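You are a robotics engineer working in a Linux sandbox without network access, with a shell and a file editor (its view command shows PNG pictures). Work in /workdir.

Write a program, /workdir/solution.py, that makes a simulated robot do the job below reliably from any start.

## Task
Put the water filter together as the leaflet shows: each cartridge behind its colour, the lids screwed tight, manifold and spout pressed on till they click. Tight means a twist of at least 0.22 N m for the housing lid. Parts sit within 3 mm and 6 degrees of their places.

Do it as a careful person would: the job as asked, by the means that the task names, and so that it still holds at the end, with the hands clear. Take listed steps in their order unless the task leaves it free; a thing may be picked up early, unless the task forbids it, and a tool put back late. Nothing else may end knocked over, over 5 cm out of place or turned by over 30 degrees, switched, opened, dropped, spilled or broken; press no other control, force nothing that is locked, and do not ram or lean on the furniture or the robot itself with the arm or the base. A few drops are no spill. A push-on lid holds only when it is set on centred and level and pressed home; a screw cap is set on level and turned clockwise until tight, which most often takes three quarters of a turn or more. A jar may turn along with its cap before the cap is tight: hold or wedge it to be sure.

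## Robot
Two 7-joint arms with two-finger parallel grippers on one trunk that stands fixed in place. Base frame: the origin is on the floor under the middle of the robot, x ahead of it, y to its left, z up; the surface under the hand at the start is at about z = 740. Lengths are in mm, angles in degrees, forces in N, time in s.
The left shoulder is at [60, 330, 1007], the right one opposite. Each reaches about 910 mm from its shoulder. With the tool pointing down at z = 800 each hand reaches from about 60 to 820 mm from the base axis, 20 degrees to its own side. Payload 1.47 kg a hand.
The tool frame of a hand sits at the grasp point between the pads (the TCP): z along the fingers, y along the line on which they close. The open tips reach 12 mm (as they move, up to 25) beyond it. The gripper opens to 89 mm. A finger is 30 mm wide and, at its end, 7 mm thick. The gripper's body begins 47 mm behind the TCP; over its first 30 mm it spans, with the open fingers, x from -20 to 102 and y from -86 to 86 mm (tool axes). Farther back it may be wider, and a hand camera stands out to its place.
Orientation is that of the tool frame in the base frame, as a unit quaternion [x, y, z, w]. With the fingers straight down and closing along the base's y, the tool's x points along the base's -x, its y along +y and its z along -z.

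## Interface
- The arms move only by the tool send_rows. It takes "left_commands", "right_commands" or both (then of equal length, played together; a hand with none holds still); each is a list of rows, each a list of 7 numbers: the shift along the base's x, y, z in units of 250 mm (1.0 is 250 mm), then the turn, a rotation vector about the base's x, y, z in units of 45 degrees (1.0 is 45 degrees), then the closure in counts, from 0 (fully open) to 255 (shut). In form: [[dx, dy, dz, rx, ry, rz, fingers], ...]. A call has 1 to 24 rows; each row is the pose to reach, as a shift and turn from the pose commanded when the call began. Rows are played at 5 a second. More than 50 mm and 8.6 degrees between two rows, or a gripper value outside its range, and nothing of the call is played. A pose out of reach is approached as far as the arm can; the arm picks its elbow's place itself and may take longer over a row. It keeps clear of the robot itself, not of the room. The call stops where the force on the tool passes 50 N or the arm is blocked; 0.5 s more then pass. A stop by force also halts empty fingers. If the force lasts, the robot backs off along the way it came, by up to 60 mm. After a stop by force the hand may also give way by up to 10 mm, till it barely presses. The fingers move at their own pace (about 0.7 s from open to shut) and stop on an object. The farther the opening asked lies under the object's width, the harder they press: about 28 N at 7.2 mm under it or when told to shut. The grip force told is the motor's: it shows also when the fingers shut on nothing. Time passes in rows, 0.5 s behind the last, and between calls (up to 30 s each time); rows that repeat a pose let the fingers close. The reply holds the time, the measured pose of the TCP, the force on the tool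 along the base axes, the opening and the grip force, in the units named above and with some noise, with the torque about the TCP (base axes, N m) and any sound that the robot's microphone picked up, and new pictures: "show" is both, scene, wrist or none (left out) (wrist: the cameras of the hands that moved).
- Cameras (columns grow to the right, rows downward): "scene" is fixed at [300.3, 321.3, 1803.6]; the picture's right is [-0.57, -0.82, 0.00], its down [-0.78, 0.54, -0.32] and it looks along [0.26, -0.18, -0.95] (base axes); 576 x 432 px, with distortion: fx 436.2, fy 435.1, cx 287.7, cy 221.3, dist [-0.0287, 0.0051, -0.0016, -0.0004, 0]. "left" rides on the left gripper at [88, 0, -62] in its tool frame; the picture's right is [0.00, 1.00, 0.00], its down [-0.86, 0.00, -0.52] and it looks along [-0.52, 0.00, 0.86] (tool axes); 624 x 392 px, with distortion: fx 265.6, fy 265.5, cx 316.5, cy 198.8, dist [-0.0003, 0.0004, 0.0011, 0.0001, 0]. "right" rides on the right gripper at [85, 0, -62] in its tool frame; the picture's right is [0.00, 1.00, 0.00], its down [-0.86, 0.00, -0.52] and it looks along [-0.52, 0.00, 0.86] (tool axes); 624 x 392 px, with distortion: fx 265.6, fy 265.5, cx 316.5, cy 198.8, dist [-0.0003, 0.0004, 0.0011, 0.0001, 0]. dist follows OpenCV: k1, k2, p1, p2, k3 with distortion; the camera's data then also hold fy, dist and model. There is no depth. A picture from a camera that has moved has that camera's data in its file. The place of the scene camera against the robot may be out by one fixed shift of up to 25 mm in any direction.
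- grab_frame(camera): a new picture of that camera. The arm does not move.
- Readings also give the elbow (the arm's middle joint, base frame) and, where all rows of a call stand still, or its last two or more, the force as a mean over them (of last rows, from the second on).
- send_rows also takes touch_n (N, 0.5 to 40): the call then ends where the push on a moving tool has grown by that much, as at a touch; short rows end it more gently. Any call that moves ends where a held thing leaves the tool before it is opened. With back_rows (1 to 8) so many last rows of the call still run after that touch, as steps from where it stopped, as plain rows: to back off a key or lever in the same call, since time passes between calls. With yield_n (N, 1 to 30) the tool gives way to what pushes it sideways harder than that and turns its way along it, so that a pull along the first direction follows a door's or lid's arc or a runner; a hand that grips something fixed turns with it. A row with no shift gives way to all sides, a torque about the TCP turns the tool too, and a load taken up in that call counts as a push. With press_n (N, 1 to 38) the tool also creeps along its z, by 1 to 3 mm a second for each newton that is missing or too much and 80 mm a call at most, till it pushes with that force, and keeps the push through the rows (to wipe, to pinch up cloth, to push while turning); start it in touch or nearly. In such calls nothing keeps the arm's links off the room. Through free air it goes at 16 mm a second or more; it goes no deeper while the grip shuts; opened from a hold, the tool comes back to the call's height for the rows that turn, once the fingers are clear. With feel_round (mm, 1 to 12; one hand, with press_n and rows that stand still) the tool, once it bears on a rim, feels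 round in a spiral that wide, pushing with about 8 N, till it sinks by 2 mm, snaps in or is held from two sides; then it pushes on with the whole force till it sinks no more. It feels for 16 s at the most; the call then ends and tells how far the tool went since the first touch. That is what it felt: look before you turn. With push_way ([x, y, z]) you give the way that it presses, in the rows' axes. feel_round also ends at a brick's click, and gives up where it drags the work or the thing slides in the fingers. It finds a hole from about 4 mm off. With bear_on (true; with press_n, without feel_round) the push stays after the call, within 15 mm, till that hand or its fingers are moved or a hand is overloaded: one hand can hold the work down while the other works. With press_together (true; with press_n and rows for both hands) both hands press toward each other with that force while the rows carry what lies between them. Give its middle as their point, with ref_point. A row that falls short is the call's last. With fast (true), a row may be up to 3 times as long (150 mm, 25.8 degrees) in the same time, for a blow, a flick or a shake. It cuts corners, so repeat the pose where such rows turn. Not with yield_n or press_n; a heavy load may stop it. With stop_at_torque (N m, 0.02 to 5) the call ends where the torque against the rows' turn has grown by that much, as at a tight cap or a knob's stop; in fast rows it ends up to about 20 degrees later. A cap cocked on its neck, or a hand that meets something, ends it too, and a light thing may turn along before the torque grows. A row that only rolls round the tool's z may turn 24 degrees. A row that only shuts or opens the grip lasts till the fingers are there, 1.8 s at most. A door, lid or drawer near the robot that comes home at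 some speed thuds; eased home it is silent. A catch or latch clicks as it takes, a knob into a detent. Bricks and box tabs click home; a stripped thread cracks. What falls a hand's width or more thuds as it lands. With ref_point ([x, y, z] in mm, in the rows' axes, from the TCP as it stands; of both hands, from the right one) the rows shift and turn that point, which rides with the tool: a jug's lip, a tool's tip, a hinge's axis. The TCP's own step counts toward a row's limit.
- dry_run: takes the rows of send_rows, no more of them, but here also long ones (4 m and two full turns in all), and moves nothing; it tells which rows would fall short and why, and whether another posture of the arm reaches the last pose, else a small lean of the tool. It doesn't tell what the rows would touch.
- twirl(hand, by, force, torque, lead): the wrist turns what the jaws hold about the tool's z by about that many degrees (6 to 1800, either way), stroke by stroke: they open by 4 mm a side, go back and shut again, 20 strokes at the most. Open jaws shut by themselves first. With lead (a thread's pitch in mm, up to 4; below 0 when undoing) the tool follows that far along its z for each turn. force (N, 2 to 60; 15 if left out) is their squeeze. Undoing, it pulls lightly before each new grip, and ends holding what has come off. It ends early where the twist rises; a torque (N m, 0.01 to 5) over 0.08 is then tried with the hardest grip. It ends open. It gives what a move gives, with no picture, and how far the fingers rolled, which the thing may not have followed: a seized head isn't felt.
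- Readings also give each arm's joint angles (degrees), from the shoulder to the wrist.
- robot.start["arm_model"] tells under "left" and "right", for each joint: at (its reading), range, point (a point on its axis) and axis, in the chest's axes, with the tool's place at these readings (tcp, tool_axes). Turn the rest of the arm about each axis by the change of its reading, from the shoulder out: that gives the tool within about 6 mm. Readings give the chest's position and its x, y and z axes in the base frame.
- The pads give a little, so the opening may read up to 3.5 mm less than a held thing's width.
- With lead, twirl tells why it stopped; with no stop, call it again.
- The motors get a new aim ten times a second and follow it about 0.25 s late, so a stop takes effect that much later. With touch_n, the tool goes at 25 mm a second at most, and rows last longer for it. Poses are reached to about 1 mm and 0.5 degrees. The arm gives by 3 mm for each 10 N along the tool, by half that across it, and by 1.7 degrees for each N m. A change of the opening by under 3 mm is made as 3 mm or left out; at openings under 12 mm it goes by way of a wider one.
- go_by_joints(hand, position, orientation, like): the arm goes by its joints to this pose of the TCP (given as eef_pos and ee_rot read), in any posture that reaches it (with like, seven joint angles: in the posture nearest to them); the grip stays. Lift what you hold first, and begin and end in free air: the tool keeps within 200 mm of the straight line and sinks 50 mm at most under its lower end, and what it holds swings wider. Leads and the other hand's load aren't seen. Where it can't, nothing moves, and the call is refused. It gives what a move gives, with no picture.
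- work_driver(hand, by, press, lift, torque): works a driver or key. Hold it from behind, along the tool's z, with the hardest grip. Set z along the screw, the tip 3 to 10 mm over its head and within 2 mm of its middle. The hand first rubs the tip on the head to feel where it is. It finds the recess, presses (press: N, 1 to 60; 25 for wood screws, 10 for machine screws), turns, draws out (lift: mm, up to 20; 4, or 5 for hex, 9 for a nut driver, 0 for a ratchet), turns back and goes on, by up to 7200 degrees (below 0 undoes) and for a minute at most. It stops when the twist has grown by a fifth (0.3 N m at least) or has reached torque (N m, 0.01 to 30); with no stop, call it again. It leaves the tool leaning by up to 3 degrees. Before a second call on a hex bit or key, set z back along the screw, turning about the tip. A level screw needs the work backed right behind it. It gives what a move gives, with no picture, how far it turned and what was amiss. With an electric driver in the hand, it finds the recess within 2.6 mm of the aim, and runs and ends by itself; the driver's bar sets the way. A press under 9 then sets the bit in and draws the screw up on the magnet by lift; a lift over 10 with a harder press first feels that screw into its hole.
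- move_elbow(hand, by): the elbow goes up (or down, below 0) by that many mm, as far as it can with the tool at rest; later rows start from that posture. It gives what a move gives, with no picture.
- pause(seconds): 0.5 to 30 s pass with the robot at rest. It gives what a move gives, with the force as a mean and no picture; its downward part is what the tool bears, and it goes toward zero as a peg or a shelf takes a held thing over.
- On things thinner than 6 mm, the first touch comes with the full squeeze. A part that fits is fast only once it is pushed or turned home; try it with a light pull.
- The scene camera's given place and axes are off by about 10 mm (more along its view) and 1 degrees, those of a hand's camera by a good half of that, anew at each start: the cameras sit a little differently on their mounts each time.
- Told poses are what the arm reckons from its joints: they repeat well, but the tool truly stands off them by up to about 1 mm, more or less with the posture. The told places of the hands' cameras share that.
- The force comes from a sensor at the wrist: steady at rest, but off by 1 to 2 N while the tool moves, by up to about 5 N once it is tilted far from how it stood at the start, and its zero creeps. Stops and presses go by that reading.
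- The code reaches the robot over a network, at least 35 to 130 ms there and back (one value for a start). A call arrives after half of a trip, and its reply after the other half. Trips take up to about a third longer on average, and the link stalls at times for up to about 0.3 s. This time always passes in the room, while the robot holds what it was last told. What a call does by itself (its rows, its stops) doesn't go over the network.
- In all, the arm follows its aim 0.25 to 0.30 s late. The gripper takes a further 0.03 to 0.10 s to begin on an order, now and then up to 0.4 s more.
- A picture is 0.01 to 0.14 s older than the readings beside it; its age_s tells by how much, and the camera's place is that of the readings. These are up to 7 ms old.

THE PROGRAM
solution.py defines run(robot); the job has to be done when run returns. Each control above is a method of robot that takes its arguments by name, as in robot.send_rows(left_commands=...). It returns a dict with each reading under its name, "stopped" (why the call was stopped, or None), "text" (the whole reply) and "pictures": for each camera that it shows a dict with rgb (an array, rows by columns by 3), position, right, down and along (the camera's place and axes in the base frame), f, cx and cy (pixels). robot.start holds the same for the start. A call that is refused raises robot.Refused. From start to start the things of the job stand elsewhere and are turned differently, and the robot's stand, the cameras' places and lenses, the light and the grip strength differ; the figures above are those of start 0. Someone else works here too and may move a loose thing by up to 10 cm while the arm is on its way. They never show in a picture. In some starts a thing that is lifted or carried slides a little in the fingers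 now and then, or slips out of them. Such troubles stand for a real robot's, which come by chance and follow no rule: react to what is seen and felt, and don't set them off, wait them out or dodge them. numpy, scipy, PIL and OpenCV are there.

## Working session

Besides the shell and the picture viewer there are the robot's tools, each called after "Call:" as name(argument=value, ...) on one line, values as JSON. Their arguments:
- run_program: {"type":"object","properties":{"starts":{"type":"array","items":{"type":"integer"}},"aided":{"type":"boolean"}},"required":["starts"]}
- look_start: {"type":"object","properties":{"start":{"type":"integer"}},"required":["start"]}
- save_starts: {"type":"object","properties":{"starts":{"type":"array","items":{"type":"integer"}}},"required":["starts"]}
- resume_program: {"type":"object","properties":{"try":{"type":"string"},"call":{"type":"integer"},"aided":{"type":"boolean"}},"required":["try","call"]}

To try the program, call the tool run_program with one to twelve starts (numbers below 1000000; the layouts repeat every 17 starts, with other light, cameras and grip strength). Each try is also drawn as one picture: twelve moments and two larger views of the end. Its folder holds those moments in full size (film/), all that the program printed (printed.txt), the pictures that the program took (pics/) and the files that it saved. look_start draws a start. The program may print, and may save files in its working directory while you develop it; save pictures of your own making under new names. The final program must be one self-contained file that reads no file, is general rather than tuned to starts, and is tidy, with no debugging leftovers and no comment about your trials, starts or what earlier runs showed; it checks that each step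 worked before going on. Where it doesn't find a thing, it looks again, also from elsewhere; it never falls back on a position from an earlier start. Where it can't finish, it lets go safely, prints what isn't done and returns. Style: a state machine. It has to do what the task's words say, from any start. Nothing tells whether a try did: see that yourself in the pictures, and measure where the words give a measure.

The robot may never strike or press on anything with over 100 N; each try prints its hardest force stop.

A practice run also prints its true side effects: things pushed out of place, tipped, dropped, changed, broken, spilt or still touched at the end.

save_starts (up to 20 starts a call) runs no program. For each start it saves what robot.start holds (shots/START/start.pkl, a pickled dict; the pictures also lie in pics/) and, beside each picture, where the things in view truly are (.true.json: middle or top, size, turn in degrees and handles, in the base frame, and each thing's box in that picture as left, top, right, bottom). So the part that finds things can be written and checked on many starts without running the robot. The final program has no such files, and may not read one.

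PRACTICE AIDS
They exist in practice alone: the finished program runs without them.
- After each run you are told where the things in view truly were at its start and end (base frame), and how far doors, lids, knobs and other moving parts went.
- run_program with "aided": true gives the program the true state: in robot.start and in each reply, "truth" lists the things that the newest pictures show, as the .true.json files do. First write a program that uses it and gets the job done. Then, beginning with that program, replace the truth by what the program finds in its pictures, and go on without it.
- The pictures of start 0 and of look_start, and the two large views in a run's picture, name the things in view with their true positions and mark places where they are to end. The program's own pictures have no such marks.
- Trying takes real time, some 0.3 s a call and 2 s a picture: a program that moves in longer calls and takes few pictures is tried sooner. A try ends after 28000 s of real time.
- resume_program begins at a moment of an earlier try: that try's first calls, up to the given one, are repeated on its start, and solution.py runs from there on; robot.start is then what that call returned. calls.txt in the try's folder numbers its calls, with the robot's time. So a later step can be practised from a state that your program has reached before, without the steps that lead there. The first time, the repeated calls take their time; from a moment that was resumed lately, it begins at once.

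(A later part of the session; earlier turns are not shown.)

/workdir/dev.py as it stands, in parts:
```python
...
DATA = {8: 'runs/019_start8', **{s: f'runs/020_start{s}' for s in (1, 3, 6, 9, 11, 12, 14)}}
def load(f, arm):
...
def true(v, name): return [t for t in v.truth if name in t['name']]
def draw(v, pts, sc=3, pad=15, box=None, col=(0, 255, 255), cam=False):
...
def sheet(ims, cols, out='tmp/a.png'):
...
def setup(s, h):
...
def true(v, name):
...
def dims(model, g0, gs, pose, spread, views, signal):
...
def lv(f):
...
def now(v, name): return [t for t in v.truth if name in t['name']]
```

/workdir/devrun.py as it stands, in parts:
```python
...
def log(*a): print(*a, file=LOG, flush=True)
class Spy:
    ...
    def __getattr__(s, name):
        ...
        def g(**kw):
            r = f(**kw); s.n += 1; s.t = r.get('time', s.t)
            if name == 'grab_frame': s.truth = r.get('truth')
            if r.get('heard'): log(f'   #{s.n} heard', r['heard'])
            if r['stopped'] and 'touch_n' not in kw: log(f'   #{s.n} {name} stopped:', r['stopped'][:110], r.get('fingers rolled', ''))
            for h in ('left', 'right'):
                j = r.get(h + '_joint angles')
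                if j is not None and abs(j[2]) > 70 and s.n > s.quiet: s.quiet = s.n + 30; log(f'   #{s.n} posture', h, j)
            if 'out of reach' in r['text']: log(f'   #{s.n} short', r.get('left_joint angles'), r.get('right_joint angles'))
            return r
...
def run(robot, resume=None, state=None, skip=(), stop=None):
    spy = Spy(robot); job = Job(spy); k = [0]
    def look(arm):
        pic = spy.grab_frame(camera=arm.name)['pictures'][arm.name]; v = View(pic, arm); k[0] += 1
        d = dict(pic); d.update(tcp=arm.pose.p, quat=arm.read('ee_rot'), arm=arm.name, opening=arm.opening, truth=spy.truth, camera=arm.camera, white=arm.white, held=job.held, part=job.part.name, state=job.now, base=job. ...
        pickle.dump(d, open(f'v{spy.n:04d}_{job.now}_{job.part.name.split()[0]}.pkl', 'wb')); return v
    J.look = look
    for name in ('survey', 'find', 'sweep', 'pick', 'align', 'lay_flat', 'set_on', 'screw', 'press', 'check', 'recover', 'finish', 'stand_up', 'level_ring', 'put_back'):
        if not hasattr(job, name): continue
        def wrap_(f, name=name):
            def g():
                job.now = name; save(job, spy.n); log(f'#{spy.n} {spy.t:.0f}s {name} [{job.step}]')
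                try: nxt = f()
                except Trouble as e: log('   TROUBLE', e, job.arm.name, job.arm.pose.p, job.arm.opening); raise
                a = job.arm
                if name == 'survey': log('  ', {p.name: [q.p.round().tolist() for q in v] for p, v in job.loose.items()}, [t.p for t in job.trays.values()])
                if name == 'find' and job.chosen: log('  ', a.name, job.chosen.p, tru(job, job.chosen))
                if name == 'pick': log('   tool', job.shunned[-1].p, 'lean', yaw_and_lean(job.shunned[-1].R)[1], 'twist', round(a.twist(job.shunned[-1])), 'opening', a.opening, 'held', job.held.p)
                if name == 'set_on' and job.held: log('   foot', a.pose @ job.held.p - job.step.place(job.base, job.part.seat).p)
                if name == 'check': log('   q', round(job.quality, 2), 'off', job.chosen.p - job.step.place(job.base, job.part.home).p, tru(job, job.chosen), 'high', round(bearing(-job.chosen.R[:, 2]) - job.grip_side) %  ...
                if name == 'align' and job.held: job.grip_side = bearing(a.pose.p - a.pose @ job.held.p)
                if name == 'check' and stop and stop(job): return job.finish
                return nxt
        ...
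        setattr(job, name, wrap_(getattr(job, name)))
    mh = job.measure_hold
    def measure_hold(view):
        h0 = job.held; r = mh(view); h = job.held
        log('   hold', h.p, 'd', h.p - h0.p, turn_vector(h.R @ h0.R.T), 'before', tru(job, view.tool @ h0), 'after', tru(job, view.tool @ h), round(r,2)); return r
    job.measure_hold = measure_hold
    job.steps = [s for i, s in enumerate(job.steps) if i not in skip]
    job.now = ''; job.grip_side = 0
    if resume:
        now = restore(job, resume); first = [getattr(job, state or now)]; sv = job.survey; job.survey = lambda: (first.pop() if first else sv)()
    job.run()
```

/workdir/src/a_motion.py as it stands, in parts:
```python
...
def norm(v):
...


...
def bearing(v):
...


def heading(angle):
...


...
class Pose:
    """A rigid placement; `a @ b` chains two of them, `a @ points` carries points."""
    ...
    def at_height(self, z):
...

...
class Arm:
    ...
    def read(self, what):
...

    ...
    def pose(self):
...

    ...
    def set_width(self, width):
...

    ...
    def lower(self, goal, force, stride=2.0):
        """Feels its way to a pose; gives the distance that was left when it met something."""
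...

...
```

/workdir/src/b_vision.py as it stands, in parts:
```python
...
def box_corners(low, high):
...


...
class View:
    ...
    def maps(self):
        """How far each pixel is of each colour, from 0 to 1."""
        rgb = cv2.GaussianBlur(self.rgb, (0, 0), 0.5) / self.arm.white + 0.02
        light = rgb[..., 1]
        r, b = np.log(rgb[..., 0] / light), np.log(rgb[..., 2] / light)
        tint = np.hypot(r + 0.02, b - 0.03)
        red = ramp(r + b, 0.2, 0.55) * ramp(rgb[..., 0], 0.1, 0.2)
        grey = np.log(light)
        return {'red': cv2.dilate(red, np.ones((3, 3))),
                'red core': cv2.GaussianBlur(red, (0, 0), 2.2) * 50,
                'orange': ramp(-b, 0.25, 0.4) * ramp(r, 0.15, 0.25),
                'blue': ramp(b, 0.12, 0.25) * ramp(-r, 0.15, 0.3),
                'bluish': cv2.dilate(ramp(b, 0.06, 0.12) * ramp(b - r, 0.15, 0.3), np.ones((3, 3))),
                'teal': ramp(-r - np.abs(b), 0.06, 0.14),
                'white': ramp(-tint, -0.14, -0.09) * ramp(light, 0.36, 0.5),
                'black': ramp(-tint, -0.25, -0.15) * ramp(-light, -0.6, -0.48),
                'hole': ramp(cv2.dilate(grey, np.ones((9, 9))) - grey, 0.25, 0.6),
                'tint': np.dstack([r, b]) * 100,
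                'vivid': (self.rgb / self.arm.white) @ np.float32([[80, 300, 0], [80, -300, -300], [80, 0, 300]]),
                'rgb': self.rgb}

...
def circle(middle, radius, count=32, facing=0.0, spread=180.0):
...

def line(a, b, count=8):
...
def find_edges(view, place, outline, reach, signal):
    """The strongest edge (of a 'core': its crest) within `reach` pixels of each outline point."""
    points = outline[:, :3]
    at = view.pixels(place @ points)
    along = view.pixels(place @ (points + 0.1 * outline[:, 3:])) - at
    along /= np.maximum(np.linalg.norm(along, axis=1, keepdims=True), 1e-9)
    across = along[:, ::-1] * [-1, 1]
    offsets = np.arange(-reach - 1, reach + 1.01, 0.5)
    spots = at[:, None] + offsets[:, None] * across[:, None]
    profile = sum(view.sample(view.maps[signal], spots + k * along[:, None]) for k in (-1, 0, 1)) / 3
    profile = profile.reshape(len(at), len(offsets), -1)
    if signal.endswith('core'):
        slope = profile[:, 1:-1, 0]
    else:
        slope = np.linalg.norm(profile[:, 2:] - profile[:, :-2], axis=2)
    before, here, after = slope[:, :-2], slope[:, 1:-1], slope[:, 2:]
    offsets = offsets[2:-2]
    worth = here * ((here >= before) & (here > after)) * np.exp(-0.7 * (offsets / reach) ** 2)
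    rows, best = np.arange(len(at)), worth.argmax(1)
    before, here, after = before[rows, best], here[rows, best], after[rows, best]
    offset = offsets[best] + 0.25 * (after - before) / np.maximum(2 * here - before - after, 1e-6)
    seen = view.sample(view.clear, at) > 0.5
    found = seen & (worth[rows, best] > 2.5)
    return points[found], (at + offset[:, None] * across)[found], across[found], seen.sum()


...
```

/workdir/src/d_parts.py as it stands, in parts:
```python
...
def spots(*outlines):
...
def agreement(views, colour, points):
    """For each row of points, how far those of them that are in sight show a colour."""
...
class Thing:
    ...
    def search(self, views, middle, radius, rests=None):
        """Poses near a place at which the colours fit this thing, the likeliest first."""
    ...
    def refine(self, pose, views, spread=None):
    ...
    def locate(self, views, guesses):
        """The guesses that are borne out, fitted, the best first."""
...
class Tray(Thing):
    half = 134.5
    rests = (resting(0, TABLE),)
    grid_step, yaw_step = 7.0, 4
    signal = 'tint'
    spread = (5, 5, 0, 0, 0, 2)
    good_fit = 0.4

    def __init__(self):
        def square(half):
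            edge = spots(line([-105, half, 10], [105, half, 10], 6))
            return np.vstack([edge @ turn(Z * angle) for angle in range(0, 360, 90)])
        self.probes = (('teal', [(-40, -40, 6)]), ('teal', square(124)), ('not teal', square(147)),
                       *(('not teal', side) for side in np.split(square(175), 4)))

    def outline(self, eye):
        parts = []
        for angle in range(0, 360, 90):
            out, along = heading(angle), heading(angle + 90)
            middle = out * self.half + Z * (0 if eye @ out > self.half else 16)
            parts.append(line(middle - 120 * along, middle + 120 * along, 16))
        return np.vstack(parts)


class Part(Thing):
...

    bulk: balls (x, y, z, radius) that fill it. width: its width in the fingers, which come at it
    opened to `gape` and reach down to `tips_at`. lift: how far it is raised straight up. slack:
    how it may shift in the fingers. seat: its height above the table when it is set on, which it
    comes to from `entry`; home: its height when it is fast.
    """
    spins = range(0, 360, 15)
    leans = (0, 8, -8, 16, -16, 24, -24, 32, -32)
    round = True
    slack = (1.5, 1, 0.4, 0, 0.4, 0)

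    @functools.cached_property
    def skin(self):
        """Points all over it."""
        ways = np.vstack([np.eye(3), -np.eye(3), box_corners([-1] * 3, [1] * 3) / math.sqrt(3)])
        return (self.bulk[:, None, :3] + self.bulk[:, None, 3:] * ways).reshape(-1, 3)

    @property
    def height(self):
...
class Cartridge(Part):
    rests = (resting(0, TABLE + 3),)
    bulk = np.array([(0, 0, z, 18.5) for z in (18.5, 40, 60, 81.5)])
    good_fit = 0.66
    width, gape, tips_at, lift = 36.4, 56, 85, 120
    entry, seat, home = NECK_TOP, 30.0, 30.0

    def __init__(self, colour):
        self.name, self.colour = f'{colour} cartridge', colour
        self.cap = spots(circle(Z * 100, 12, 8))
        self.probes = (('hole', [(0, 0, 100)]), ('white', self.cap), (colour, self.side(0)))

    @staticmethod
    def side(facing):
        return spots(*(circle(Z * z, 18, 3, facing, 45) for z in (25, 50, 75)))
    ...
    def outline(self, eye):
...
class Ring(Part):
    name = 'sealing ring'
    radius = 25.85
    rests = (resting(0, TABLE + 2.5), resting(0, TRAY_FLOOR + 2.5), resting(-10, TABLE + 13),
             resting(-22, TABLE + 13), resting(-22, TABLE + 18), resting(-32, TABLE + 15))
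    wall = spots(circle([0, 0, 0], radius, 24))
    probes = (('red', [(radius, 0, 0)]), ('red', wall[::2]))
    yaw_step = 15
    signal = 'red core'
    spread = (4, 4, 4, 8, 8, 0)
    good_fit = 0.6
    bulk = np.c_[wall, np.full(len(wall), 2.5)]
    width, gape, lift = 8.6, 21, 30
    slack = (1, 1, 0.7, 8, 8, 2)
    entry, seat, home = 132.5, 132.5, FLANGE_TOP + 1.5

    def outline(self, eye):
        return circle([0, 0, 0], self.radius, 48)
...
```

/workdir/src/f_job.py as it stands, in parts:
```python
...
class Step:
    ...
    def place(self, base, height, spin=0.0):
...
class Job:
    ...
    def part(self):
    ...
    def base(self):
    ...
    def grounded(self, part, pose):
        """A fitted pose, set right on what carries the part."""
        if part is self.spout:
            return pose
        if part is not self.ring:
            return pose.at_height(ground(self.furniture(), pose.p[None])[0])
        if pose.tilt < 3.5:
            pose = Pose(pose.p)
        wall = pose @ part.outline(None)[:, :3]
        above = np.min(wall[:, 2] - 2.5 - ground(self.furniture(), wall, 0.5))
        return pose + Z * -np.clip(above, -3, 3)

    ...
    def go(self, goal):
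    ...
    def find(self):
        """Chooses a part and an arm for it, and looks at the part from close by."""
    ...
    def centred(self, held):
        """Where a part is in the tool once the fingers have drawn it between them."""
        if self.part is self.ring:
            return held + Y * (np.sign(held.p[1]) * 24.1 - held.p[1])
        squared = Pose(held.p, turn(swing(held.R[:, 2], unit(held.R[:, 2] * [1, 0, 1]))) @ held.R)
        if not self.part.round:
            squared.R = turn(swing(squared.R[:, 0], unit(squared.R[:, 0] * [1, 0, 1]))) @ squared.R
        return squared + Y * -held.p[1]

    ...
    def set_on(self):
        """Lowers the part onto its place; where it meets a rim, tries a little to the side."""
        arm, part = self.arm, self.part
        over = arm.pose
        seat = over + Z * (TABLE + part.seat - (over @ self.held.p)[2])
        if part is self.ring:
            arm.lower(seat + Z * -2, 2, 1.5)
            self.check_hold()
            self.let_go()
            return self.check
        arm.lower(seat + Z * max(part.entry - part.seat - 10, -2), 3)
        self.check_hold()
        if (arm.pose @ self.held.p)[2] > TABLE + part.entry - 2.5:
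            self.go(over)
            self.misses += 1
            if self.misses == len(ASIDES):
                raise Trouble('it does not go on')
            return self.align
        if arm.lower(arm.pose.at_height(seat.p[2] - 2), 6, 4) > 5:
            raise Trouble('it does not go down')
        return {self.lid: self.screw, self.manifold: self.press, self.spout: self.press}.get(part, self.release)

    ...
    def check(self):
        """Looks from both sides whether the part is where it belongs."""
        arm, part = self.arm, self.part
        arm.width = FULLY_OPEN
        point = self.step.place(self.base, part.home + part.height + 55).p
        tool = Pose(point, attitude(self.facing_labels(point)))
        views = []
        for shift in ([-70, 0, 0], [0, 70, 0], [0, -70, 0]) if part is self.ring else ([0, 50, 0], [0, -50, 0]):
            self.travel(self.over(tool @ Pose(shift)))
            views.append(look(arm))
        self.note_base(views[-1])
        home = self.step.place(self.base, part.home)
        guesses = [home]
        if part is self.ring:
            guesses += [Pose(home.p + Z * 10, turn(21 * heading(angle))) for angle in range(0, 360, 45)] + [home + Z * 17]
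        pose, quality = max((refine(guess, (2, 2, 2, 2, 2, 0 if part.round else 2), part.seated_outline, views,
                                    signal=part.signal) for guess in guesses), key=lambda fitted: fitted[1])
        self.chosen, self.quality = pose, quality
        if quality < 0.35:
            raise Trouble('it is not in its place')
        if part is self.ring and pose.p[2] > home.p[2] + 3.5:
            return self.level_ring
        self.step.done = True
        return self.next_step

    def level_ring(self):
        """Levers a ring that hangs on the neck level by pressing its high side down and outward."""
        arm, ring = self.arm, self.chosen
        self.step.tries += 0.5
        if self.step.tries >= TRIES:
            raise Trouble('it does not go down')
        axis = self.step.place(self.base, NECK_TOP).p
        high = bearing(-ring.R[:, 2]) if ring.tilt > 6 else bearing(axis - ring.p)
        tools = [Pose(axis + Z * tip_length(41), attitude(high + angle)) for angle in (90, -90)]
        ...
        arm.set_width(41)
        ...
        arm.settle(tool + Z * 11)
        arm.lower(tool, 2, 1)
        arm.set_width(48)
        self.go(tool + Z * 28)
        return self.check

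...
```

View /workdir/tmp/a.png

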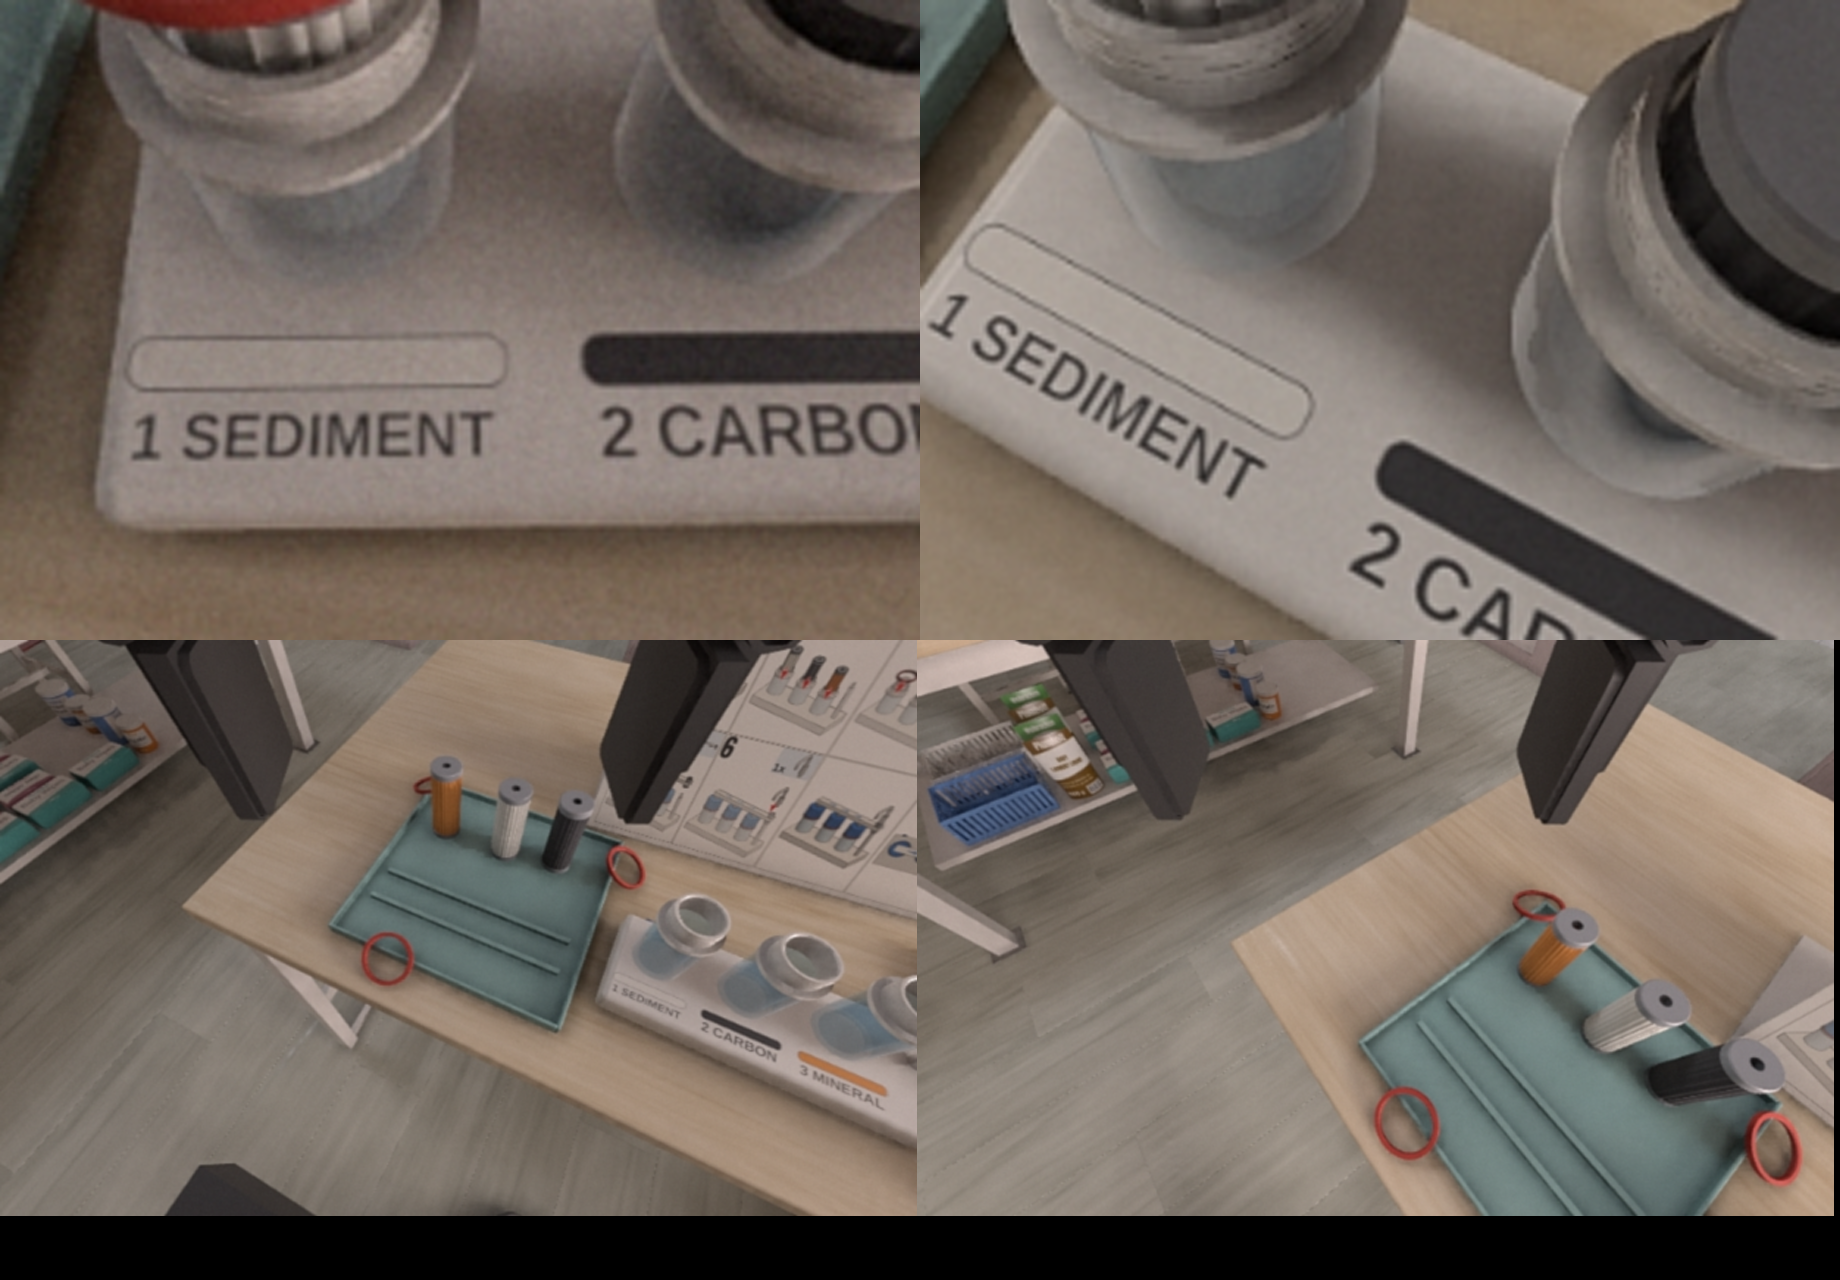

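```bash
cd /workdir && cat > t3.py <<'E'
from dev import *
for s in range(4):
    fs=sorted(glob.glob(f'runs/024_start{s}/v*_survey_white.pkl')); vs=[lv(f) for f in fs]
    for h in ('left','right'):
        V=[v for v in vs if v.arm.name==h][-2:]; base=V[0].base; T=Tray(); G=T.search(V,base@[-310*V[0].arm.side,0,0],170); o=[]
        for g in G[:3]:
            p,q=T.refine(g,V); o.append(f"{p.p[:2].round()} q{q:.2f} {[round(agreement(V,k,(p@np.array(pts,float))[None])[0].item(),1) for k,pts in T.probes]}")
        print(s,h,o[:2])
ims=[]
for f in (sorted(glob.glob('runs/024_start1/v*_align_sealing.pkl'))[1],sorted(glob.glob('runs/022_start8/v*_align_sealing.pkl'))[1]):
    v=lv(f); ims.append(draw(v,(v.tool@v.held@Ring.wall)[::6],sc=6,pad=14))
sheet(ims,2)
E
python t3.py
```

```text
0 left ['[646. 460.] q0.34 [1.0, 0.8, 1.0, 1.0, 1.0, 1.0, 1.0]', '[636. 461.] q0.54 [1.0, 0.8, 1.0, 1.0, 1.0, 1.0, 1.0]']
0 right ['[ 635. -159.] q0.55 [1.0, 0.9, 1.0, 1.0, 1.0, 1.0, 1.0]', '[ 635. -159.] q0.52 [1.0, 0.9, 1.0, 1.0, 1.0, 1.0, 1.0]']
1 left ['[587. 309.] q0.63 [1.0, 0.8, 1.0, 1.0, 1.0, 1.0, 1.0]', '[587. 309.] q0.62 [1.0, 0.8, 1.0, 1.0, 1.0, 1.0, 1.0]']
1 right ['[ 560. -308.] q0.54 [1.0, 0.9, 1.0, 1.0, 1.0, 1.0, 1.0]', '[ 560. -308.] q0.58 [1.0, 0.9, 1.0, 1.0, 1.0, 1.0, 1.0]']
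2 left ['[536. 360.] q0.39 [1.0, 0.8, 1.0, 1.0, 1.0, 1.0, 1.0]', '[542. 360.] q0.28 [1.0, 0.7, 1.0, 1.0, 1.0, 1.0, 1.0]']
2 right ['[ 535. -261.] q0.60 [1.0, 0.8, 1.0, 1.0, 1.0, 1.0, 1.0]', '[ 529. -261.] q0.55 [1.0, 0.8, 1.0, 1.0, 1.0, 1.0, 1.0]']
3 left ['[585. 459.] q0.62 [1.0, 0.8, 1.0, 1.0, 1.0, 1.0, 1.0]', '[585. 459.] q0.61 [1.0, 0.8, 1.0, 1.0, 1.0, 1.0, 1.0]']
3 right ['[ 582. -162.] q0.40 [1.0, 0.9, 1.0, 1.0, 1.0, 1.0, 1.0]', '[ 582. -162.] q0.42 [1.0, 0.9, 1.0, 1.0, 1.0, 1.0, 1.0]']
```

View /workdir/tmp/a.png

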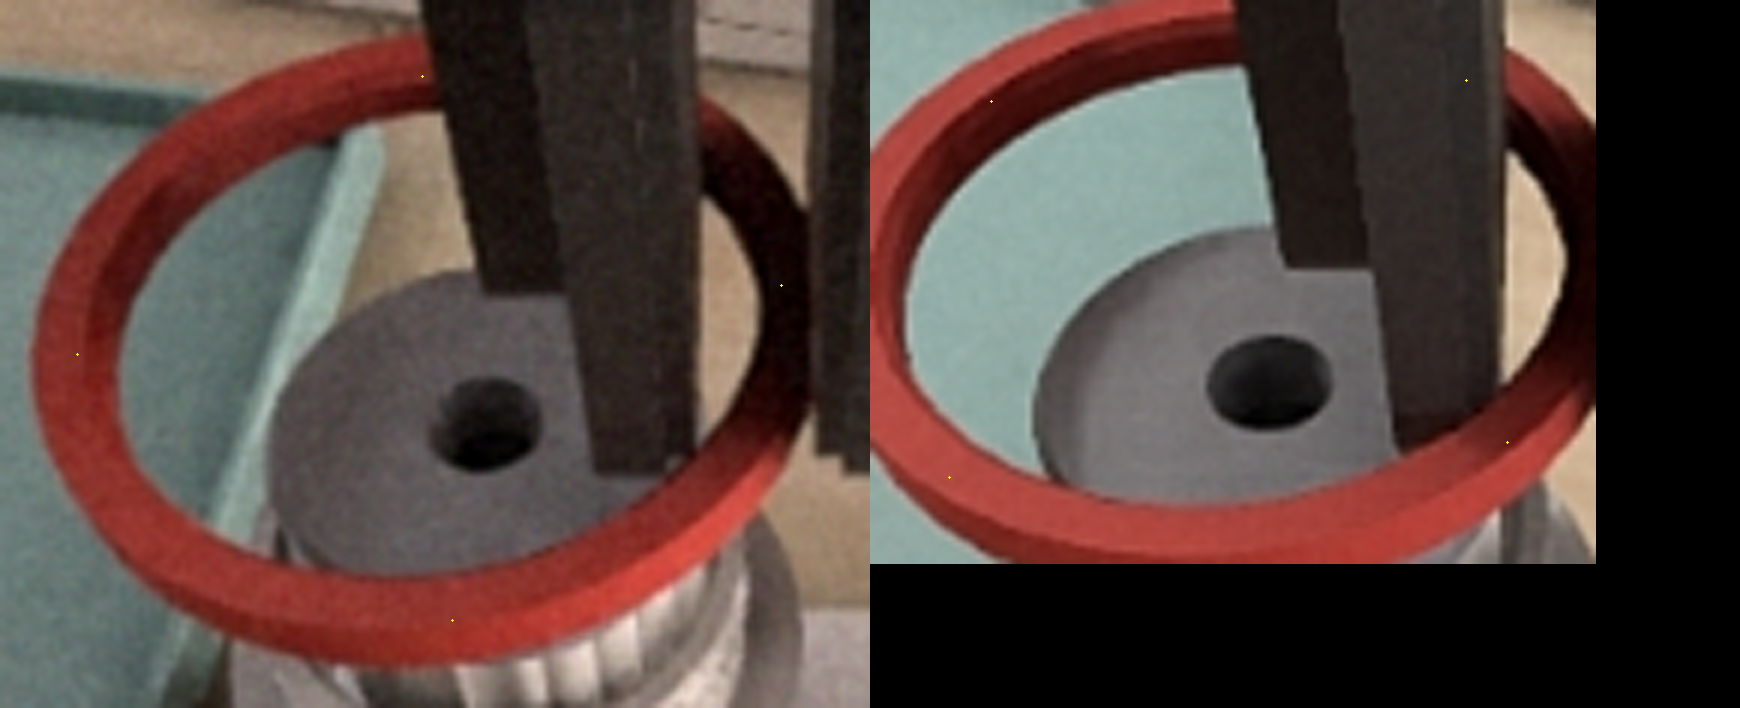

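```bash
cd /workdir && python - <<'E'
p='src/b_vision.py'; s=open(p).read()
s=s.replace('''    """The strongest edge (of a 'core': its crest) within `reach` pixels of each outline point."""''','''    """The strongest edge within `reach` pixels of each outline point.

    A signal of one channel counts only where it is higher to the left of the outline.
    """''')
s=s.replace('''    if signal.endswith('core'):
        slope = profile[:, 1:-1, 0]
    else:
        slope = np.linalg.norm(profile[:, 2:] - profile[:, :-2], axis=2)
''','''    fall = profile[:, :-2] - profile[:, 2:]
    slope = fall[..., 0] if fall.shape[2] == 1 else np.linalg.norm(fall, axis=2)
''')
s=s.replace("""                'red core': cv2.GaussianBlur(red, (0, 0), 2.2) * 50,
""","""                'redness': (self.rgb / self.arm.white) @ np.float32([150, -250, 100]),
                'tealness': (self.rgb / self.arm.white) @ np.float32([-150, 150, 0]),
""")
open(p,'w').write(s)
p='src/d_parts.py'; s=open(p).read()
s=s.replace('''    def outline(self, eye):
        return circle([0, 0, 0], self.radius, 48)
''','''    def outline(self, eye, count=32, spread=180.0):
        """Both borders of its wall, whose section is a square with its corners cut."""
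        wall = circle([0, 0, 0], self.radius, count, bearing(eye), spread)
        points, along = wall[:, :3], wall[:, 3:]
        corners = self.section[:, :1] * points[:, None] / self.radius + self.section[:, 1:] * Z
        right = np.cross(along, eye - points)
        corner = corners[np.arange(count), np.einsum('ijk,ik->ij', corners, right).argmax(1)]
        return np.vstack([np.c_[points + corner, along], np.c_[points - corner, -along]])

    def seated_outline(self, eye):
        return self.outline(eye, 20, 95)
''')
s=s.replace("""    signal = 'red core'
""","""    section = np.vstack([box_corners([-2.5, -1.5], [2.5, 1.5]), box_corners([-1.5, -2.5], [1.5, 2.5])])
    signal = 'redness'
""")
s=s.replace("""            parts.append(line(middle - 120 * along, middle + 120 * along, 16))""","""            parts.append(line(middle - 120 * along, middle + 120 * along, 16))""").replace("signal = 'tint'","signal = 'tealness'")
open(p,'w').write(s)
p='src/f_job.py'; s=open(p).read()
s=s.replace("""        wall = pose @ part.outline(None)[:, :3]
""","""        wall = pose @ spots(circle([0, 0, 0], part.radius, 64))
""")
open(p,'w').write(s)
E
cat > t3.py <<'E'
from dev import *
R=Ring()
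def model(g,eye):
    R.radius=g[0]; R.section=np.vstack([box_corners([-g[1],-g[2]+g[3]],[g[1],g[2]-g[3]]),box_corners([-g[1]+g[3],-g[2]],[g[1]-g[3],g[2]])]); return R.outline(eye)
for f in sorted(glob.glob('runs/02[24]_start*/v0*_align_sealing.pkl'))[::4]:
    v=lv(f); t=min(now(v,'ring'),key=lambda t:norm(v.tool.p-t['centre']))
    if t['tilt']>8: continue
    p=Pose(t['centre']); g0=[25.85,2.5,2.5,1]
    p=refine(p,(2,2,0,2,2,0),lambda e:model(g0,e),[v],signal='redness')[0]
    g,p2,q=dims(model,g0,[1,1,1,1],p,(2,2,0,3,3,0),[v],'redness')
    print(f[5:],g.round(2),(p2.p-t['centre']).round(1),round(p2.tilt,1),t['tilt'],round(q,2))
T=Tray()
def tm(g,eye):
    parts=[]
    for angle in range(0,360,90):
        out,along=heading(angle),heading(angle+90); m=out*g[0]+Z*0 if eye@out>T.half else out*g[1]+Z*g[2]
        parts.append(line(m-120*along,m+120*along,16))
    return np.vstack(parts)
for s in range(4):
    fs=sorted(glob.glob(f'runs/024_start{s}/v*_survey_white.pkl')); vs=[lv(f) for f in fs]
    for h in ('left','right'):
        V=[v for v in vs if v.arm.name==h][-2:]; base=V[0].base; G=T.search(V,base@[-310*V[0].arm.side,0,0],170)
        p,q=max((T.refine(g,V) for g in G[:4]),key=lambda x:x[1]); g,p2,q2=dims(tm,[134.5,134.5,16],[2,2,2],p,(3,3,0,0,0,1),V,'tealness')
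        print(s,h,p.p.round(1),round(q,2),g.round(1),p2.p.round(1),round(q2,2))
E
python t3.py
```

```text
022_start0/v0140_align_sealing.pkl [26.54  2.18  2.15  0.25] [1.2 0.8 0. ] 0.5 1 0.93
022_start0/v0203_align_sealing.pkl [26.61  2.13  2.19  0.22] [1.5 0.5 0. ] 0.9 1 0.92
022_start3/v0179_align_sealing.pkl [25.9   2.14  1.99  0.  ] [-2.3 -1.   0. ] 1.0 1 0.93
022_start8/v0142_align_sealing.pkl [26.56  2.25  2.25  0.17] [1.8 0.9 0. ] 0.7 1 0.96
022_start8/v0208_align_sealing.pkl [26.49  2.21  2.14  0.  ] [ 1.1 -0.5  0. ] 1.0 1 0.96
024_start1/v0137_align_sealing.pkl [26.39  2.26  2.14  0.12] [ 0.4 -0.3  0. ] 1.3 2 0.95
024_start1/v0231_align_sealing.pkl [26.43  2.31  2.48  0.55] [0.9 0.6 0. ] 0.8 0 0.94
024_start3/v0170_align_sealing.pkl [26.79  2.11  2.21  0.  ] [ 1.4 -0.   0. ] 1.8 2 0.95
0 left [637.  459.3 740. ] 0.76 [134.1 135.6  14.5] [636.7 459.4 740. ] 0.91
0 right [ 633.8 -160.5  740. ] 0.84 [130.6 134.2  18.4] [ 630.5 -160.6  740. ] 0.94
1 left [586.  309.6 740. ] 0.7 [134.  135.2  15.1] [586.  309.8 740. ] 0.87
1 right [ 560.8 -309.3  740. ] 0.78 [132.8 134.7  17.1] [ 559.5 -309.2  740. ] 0.97
2 left [535.5 359.5 740. ] 0.62 [135.2 135.7  13.8] [536.2 359.5 740. ] 0.94
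2 right [ 532.9 -261.6  740. ] 0.72 [130.4 134.6  16.9] [ 531.6 -261.7  740. ] 0.94
3 left [585.8 458.3 740. ] 0.83 [134.2 135.   16. ] [585.7 458.3 740. ] 0.96
3 right [ 581.9 -163.6  740. ] 0.67 [132.7 135.8  14.7] [ 580.6 -163.6  740. ] 0.91
```

```bash
cd /workdir && python - <<'E'
p='src/d_parts.py'; s=open(p).read()
s=s.replace("radius = 25.85","radius = 26.1").replace("np.vstack([box_corners([-2.5, -1.5], [2.5, 1.5]), box_corners([-1.5, -2.5], [1.5, 2.5])])","box_corners([-2.2, -2.2], [2.2, 2.2])")
s=s.replace("whose section is a square with its corners cut","whose section is square")
s=s.replace("""            middle = out * self.half + Z * (0 if eye @ out > self.half else 16)
""","""            middle = out * 133.5 if eye @ out > 135 else out * 135.2 + Z * 15.5
""").replace("    half = 134.5\n","")
open(p,'w').write(s)
p='src/f_job.py'; s=open(p).read()
s=s.replace("* 24.1 -","* 23.5 -")
s=s.replace("""        point = self.step.place(self.base, part.home + part.height + 55).p
""","""        point = self.step.place(self.base, part.home + max(part.height + 55, 100)).p
""")
s=s.replace("([-70, 0, 0], [0, 70, 0], [0, -70, 0]) if part","([-55, 100, 0], [-55, -100, 0]) if part")
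s=s.replace("""        if arm.lower(arm.pose.at_height(seat.p[2] - 2), 6, 4) > 5:
""","""        if arm.lower(arm.pose.at_height(seat.p[2] - 2), 6, 4) > part.drop + 5:
""")
open(p,'w').write(s)
p='src/d_parts.py'; s=open(p).read()
s=s.replace("    round = True\n","    round = True\n    drop = 0\n").replace("    entry, seat, home = NECK_TOP, 30.0, 30.0\n","    entry, seat, home, drop = NECK_TOP, 30.0, 30.0, 20\n")
open(p,'w').write(s)
E
cat > t3.py <<'E'
from dev import *
R=Ring()
for s in DATA:
    arm,base,L=setup(s,'left'); o=[]
    for k in range(3):
        try: V=[L(f'ring{k}0'),L(f'ring{k}1')]
        except FileNotFoundError: continue
        t=min(true(V[0],'ring'),key=lambda t:norm((V[0].tool.p-t['centre'])[:2]))
        F=R.locate(V,R.search(V,t['centre'],100))
        if not F: o.append('none'); continue
        p=min(F,key=lambda p:norm(p.p-t['centre'])); o.append(f"{len(F)} q{R.refine(p,V)[1]:.2f} {(p.p-t['centre']).round(1)} {p.tilt:.0f}/{t['tilt']}")
    sv=[]
    for n in ('sv1','sv2'):
        v=L(n); R.good_fit=.2; F=R.locate([v],R.search([v],[560,380],380)); R.good_fit=.6
        sv.append(' '.join(f"{R.refine(p,[v])[1]*100:.0f}:{min(norm(p.p-t['centre']) for t in true(v,'ring')):.0f}" for p in F))
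    print(s,' | '.join(o),' SV',' / '.join(sv))
E
python t3.py; ls runs/024_start0/j*ring* runs/024_start1/j*ring*| head -3; ls runs/024_start1/j*ring*
```

```text
8 2 q0.99 [ 0.8 -0.2 -1.2] 17/17 | 2 q0.62 [-0.2 -0.  -0.1] 10/11 | 3 q1.00 [ 0.4 -0.6 -0.4] 11/11  SV 97:1 94:16 45:20 / 98:12 98:13 100:19 89:13 78:21
1 1 q1.00 [ 0.4 -0.1  1.3] 1/0 | 2 q0.98 [0.6 0.1 0.7] 19/20 | 1 q0.88 [ 0.5 -0.4  3.1] 2/0  SV 100:2 98:2 / 100:1 73:5
3 2 q0.96 [-0.6 -2.4 -0.7] 1/0 | 1 q0.99 [-0.8 -2.1 -2.7] 0/0 | 2 q1.00 [-0.7 -2.3 -0.9] 3/3  SV 98:10 / 100:3 100:5 95:9
6 1 q0.98 [-0.5  0.2  0.4] 22/23 | 1 q1.00 [-0.3  0.3  1.2] 0/0 | 1 q1.00 [-0.3  0.2  1.7] 1/0  SV 100:1 100:1 97:20 34:15 / 100:2 100:15
9 2 q1.00 [-0.8  1.  -0.6] 3/2 | 3 q0.97 [0.4 0.3 1. ] 15/14 | 2 q0.99 [ 0.1  0.5 -0.2] 15/16  SV 100:2 97:6 94:11 / 100:3
11 1 q0.99 [-0.   0.6  0.7] 1/0 | 1 q1.00 [-0.2 -0.   0.3] 12/13 | 1 q0.94 [-0.1  0.6  1.2] 20/20  SV 100:1 100:5 95:18 / 97:14
12 1 q1.00 [-0.6  0.4  1.3] 1/0 | 1 q0.99 [0. 0. 2.] 1/0 | 1 q0.99 [0.4 0.  0.8] 8/9  SV 100:2 100:7 86:8 / 97:3
14 2 q0.99 [ 0.1  0.3 -0.4] 24/25 | 2 q1.00 [0.2 0.6 0.3] 13/14 | 1 q1.00 [0.5 0.2 0.6] 1/0  SV 97:11 95:11 63:15 / 
runs/024_start0/j0156_level_ring.pk
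runs/024_start0/j0172_level_ring.pk
runs/024_start0/j0188_level_ring.pk
runs/024_start1/j0151_level_ring.pk
```

```bash
cd /workdir && python - <<'E'
p='devrun.py'; s=open(p).read()
s=s.replace("    if resume:\n","""    if robot.start.get('time', 0) > 1:
        import glob
        def dist(f):
            r = pickle.load(open(f, 'rb'))['readings']
            return sum(norm(np.subtract(r[k], robot.start[k])) for k in ('left_eef_pos', 'right_eef_pos', 'left_joint angles', 'right_joint angles') if k in robot.start)
        resume = min(sorted(glob.glob(f'/workdir/runs/{resume}*/j*.pk')), key=dist); log('resume', resume, dist(resume))
""")
s=s.replace("if name == 'check' and stop and stop(job): return job.finish","if stop and stop(job): return None")
open(p,'w').write(s)
E
cat > solution.py <<'E'
import sys; sys.path.insert(0, '/workdir')
import devrun
def run(robot): devrun.run(robot, resume='024', stop=lambda j: j.steps[3].done or j.step.tries>=2)
E
```

```text
(no output)
```

Call:
resume_program(try="024_start1", call=145, aided=true)

```text
start 1: the program ran to its end; ended at 259 s after 34 calls; force stops 0; side effects: none; picture: runs/025_start1/film.png
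truly, at the start (base frame, mm): water filter base middle [570.0, -1.0, 817.0], turned -82.0 degrees; sediment cartridge middle [645.0, 310.0, 796.0], turned -90.0 degrees; sealing ring middle [442.0, 142.0, 742.0], turned 10.0 degrees; carbon cartridge middle [645.0, 227.0, 796.0], turned -90.0 degrees; sealing ring middle [714.0, 402.0, 758.0], turned -147.0 degrees; mineral cartridge middle [645.0, 393.0, 796.0], turned -90.0 degrees; sealing ring middle [617.0, 479.0, 742.0], turned 15.0 degrees; housing lid middle [483.0, -229.0, 772.0], turned -88.0 degrees; housing lid middle [486.0, -312.0, 772.0], turned -88.0 degrees; housing lid middle [489.0, -395.0, 772.0], turned -88.0 degrees; pipe manifold middle [576.0, -308.0, 767.0], turned -88.0 degrees; swivel spout middle [650.0, -302.0, 795.0], turned -178.0 degrees; filter lid tray middle [561.0, -309.0, 758.0], turned -88.0 degrees
truly, at the end (base frame, mm): water filter base middle [570.0, -1.0, 817.0], turned -82.0 degrees; sediment cartridge middle [564.0, 104.0, 820.0], turned -112.0 degrees; sealing ring middle [565.0, 105.0, 837.0], turned 13.0 degrees; carbon cartridge middle [576.0, 21.0, 820.0], turned -111.0 degrees; sealing ring middle [714.0, 402.0, 758.0], turned -147.0 degrees; mineral cartridge middle [588.0, -65.0, 820.0], turned -132.0 degrees; sealing ring middle [617.0, 479.0, 742.0], turned 15.0 degrees; housing lid middle [483.0, -229.0, 772.0], turned -88.0 degrees; housing lid middle [486.0, -312.0, 772.0], turned -88.0 degrees; housing lid middle [489.0, -395.0, 772.0], turned -88.0 degrees; pipe manifold middle [576.0, -308.0, 767.0], turned -88.0 degrees; swivel spout middle [650.0, -302.0, 795.0], turned -178.0 degrees; water filter leaflet middle [845.0, 11.0, 873.0], turned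 -93.0 degrees; cartridge tray middle [585.0, 310.0, 748.0], turned -90.0 degrees; filter lid tray middle [561.0, -309.0, 758.0], turned -88.0 degrees
```

Call:
resume_program(try="024_start0", call=150, aided=true)

```text
start 0: the program ran to its end; ended at 288 s after 44 calls; force stops 0; side effects: none; picture: runs/026_start0/film.png
truly, at the start (base frame, mm): water filter base middle [575.0, 155.0, 817.0], turned -92.0 degrees; sediment cartridge middle [714.0, 459.0, 796.0], turned 179.0 degrees; sealing ring middle [535.0, 516.0, 753.0], turned -47.0 degrees; carbon cartridge middle [695.0, 377.0, 796.0], turned -90.0 degrees; sealing ring middle [491.0, 352.0, 754.0], turned 102.0 degrees; mineral cartridge middle [698.0, 625.0, 790.0], turned -11.0 degrees; sealing ring middle [600.0, 359.0, 753.0], turned -48.0 degrees; housing lid middle [560.0, -77.0, 772.0], turned -90.0 degrees; housing lid middle [560.0, -160.0, 772.0], turned -90.0 degrees; housing lid middle [560.0, -243.0, 772.0], turned -90.0 degrees; pipe manifold middle [650.0, -160.0, 767.0], turned -90.0 degrees; swivel spout middle [725.0, -156.0, 795.0], turned -180.0 degrees; filter lid tray middle [635.0, -160.0, 758.0], turned -90.0 degrees; water filter leaflet middle [892.0, 156.0, 873.0], turned -90.0 degrees
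truly, at the end (base frame, mm): water filter base middle [575.0, 155.0, 817.0], turned -92.0 degrees; sediment cartridge middle [587.0, 259.0, 820.0], turned 157.0 degrees; sealing ring middle [535.0, 516.0, 753.0], turned -47.0 degrees; carbon cartridge middle [585.0, 173.0, 820.0], turned -122.0 degrees; sealing ring middle [588.0, 260.0, 837.0], turned 82.0 degrees; mineral cartridge middle [582.0, 90.0, 820.0], turned -63.0 degrees; sealing ring middle [600.0, 359.0, 753.0], turned -48.0 degrees; housing lid middle [560.0, -77.0, 772.0], turned -90.0 degrees; housing lid middle [560.0, -160.0, 772.0], turned -90.0 degrees; housing lid middle [560.0, -243.0, 772.0], turned -90.0 degrees; pipe manifold middle [650.0, -160.0, 767.0], turned -90.0 degrees; swivel spout middle [725.0, -156.0, 795.0], turned -180.0 degrees; water filter leaflet middle [892.0, 156.0, 873.0], turned -90.0 degrees; cartridge tray middle [635.0, 460.0, 748.0], turned -90.0 degrees; filter lid tray middle [635.0, -160.0, 758.0], turned -90.0 degrees
```

```bash
cd /workdir && cat runs/025*/log.txt runs/026*/log.txt | cut -c1-170
```

```text
resume /workdir/runs/024_start1/j0145_check.pk 0.44494897427830415
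#0 0s check [sealing ring on housing 1]
   q 0.54 off [ 0.7 -0.8 10.1] err [-0.5  0.3 -0.4] tilt 21.1/23 high 90
#4 216s level_ring [sealing ring on housing 1]
   #8 short [31.2, 19.1, -7.9, 103.4, 2.8, 57.4, 22.5] [16.9, -40.3, -34.0, 127.7, -21.2, 87.5, -97.3]
#17 236s check [sealing ring on housing 1]
   q 0.66 off [0.4 0.2 9.7] err [-0.9 -0.8  0.2] tilt 20.7/17 high 134
#22 244s level_ring [sealing ring on housing 1]
#30 255s check [sealing ring on housing 1]
   q 0.6 off [0.6 1.5 0.5] err [-0.4 -0.3  1. ] tilt 1.1/0 high 116
resume /workdir/runs/024_start0/j0150_check.pk 0.40000000000005304
#0 0s check [sealing ring on housing 1]
   q 0.61 off [ 0.5 -0.1  8.6] err [0.8 0.1 0.1] tilt 20.2/18 high 42
#4 227s level_ring [sealing ring on housing 1]
#15 244s check [sealing ring on housing 1]
   q 0.66 off [ 0.8 -1.4  8. ] err [ 1.1 -1.2 -0.5] tilt 19.4/17 high 4
#19 250s level_ring [sealing ring on housing 1]
#26 262s check [sealing ring on housing 1]
   q 0.59 off [ 1.1 -1.2  8.2] err [ 1.4 -1.  -0.3] tilt 19.2/16 high 4
#30 267s level_ring [sealing ring on housing 1]
#40 282s check [sealing ring on housing 1]
   q 0.7 off [1.  1.1 1.1] err [0.3 0.2 1.6] tilt 0.6/0 high 97
```

```bash
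cd /workdir && python - <<'E'
p='src/f_job.py'; s=open(p).read()
s=s.replace("""        arm.lower(tool, 2, 1)
        arm.set_width(48)
        self.go(tool + Z * 28)
""","""        arm.lower(tool, 5, 1)
        print(arm.pose.p - tool.p, arm.force)  # dev
        arm.set_width(49)
        print(arm.pose.p - tool.p, arm.force)  # dev
        arm.lower(tool + Z * -12, 5, 1.5)
        print(arm.pose.p - tool.p, arm.force)  # dev
        self.go(tool + Z * 28)
""")
open(p,'w').write(s)
p='devrun.py'; s=open(p).read()
s=s.replace("log(f'   #{s.n} short', r.get('left_joint angles'), r.get('right_joint angles'))","log(f'   #{s.n} short', r['text'][max(0, r['text'].find('out of reach') - 80):][:200].replace('\\n', ' '))")
s=s.replace("    J.look = look\n","    J.look = look; J.print = lambda *a: log('   >', *a)\n")
open(p,'w').write(s)
E
```

```text
(no output)
```

Call:
resume_program(try="024_start1", call=145, aided=true)

```text
start 1: the program ran to its end; ended at 297 s after 57 calls; force stops 0; side effects: none; picture: runs/027_start1/film.png
truly, at the start (base frame, mm): water filter base middle [570.0, -1.0, 817.0], turned -82.0 degrees; sediment cartridge middle [645.0, 310.0, 796.0], turned -90.0 degrees; sealing ring middle [442.0, 142.0, 742.0], turned 10.0 degrees; carbon cartridge middle [645.0, 227.0, 796.0], turned -90.0 degrees; sealing ring middle [714.0, 402.0, 758.0], turned -147.0 degrees; mineral cartridge middle [645.0, 393.0, 796.0], turned -90.0 degrees; sealing ring middle [617.0, 479.0, 742.0], turned 15.0 degrees; housing lid middle [483.0, -229.0, 772.0], turned -88.0 degrees; housing lid middle [486.0, -312.0, 772.0], turned -88.0 degrees; housing lid middle [489.0, -395.0, 772.0], turned -88.0 degrees; pipe manifold middle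 [576.0, -308.0, 767.0], turned -88.0 degrees; swivel spout middle [650.0, -302.0, 795.0], turned -178.0 degrees; filter lid tray middle [561.0, -309.0, 758.0], turned -88.0 degrees
truly, at the end (base frame, mm): water filter base middle [570.0, -1.0, 817.0], turned -82.0 degrees; sediment cartridge middle [563.0, 104.0, 820.0], turned -112.0 degrees; sealing ring middle [564.0, 105.0, 837.0], turned 12.0 degrees; carbon cartridge middle [576.0, 21.0, 820.0], turned -111.0 degrees; sealing ring middle [714.0, 402.0, 758.0], turned -147.0 degrees; mineral cartridge middle [588.0, -65.0, 820.0], turned -132.0 degrees; sealing ring middle [617.0, 479.0, 742.0], turned 15.0 degrees; housing lid middle [483.0, -229.0, 772.0], turned -88.0 degrees; housing lid middle [486.0, -312.0, 772.0], turned -88.0 degrees; housing lid middle [489.0, -395.0, 772.0], turned -88.0 degrees; pipe manifold middle [576.0, -308.0, 767.0], turned -88.0 degrees; swivel spout middle [650.0, -302.0, 795.0], turned -178.0 degrees; water filter leaflet middle [845.0, 11.0, 873.0], turned -93.0 degrees; cartridge tray middle [585.0, 310.0, 748.0], turned -90.0 degrees; filter lid tray middle [561.0, -309.0, 758.0], turned -88.0 degrees
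```

Call:
resume_program(try="024_start0", call=150, aided=true)

```text
start 0: the program ran to its end; ended at 252 s after 19 calls; force stops 0; side effects: none; picture: runs/028_start0/film.png
truly, at the start (base frame, mm): water filter base middle [575.0, 155.0, 817.0], turned -92.0 degrees; sediment cartridge middle [714.0, 459.0, 796.0], turned 179.0 degrees; sealing ring middle [535.0, 516.0, 753.0], turned -47.0 degrees; carbon cartridge middle [695.0, 377.0, 796.0], turned -90.0 degrees; sealing ring middle [491.0, 352.0, 754.0], turned 102.0 degrees; mineral cartridge middle [698.0, 625.0, 790.0], turned -11.0 degrees; sealing ring middle [600.0, 359.0, 753.0], turned -48.0 degrees; housing lid middle [560.0, -77.0, 772.0], turned -90.0 degrees; housing lid middle [560.0, -160.0, 772.0], turned -90.0 degrees; housing lid middle [560.0, -243.0, 772.0], turned -90.0 degrees; pipe manifold middle [650.0, -160.0, 767.0], turned -90.0 degrees; swivel spout middle [725.0, -156.0, 795.0], turned -180.0 degrees; filter lid tray middle [635.0, -160.0, 758.0], turned -90.0 degrees; water filter leaflet middle [892.0, 156.0, 873.0], turned -90.0 degrees
truly, at the end (base frame, mm): water filter base middle [575.0, 155.0, 817.0], turned -92.0 degrees; sediment cartridge middle [587.0, 259.0, 820.0], turned 157.0 degrees; sealing ring middle [535.0, 516.0, 753.0], turned -47.0 degrees; carbon cartridge middle [585.0, 173.0, 820.0], turned -122.0 degrees; sealing ring middle [588.0, 260.0, 837.0], turned 82.0 degrees; mineral cartridge middle [582.0, 90.0, 820.0], turned -63.0 degrees; sealing ring middle [600.0, 359.0, 753.0], turned -48.0 degrees; housing lid middle [560.0, -77.0, 772.0], turned -90.0 degrees; housing lid middle [560.0, -160.0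, 772.0], turned -90.0 degrees; housing lid middle [560.0, -243.0, 772.0], turned -90.0 degrees; pipe manifold middle [650.0, -160.0, 767.0], turned -90.0 degrees; swivel spout middle [725.0, -156.0, 795.0], turned -180.0 degrees; water filter leaflet middle [892.0, 156.0, 873.0], turned -90.0 degrees; cartridge tray middle [635.0, 460.0, 748.0], turned -90.0 degrees; filter lid tray middle [635.0, -160.0, 758.0], turned -90.0 degrees
```

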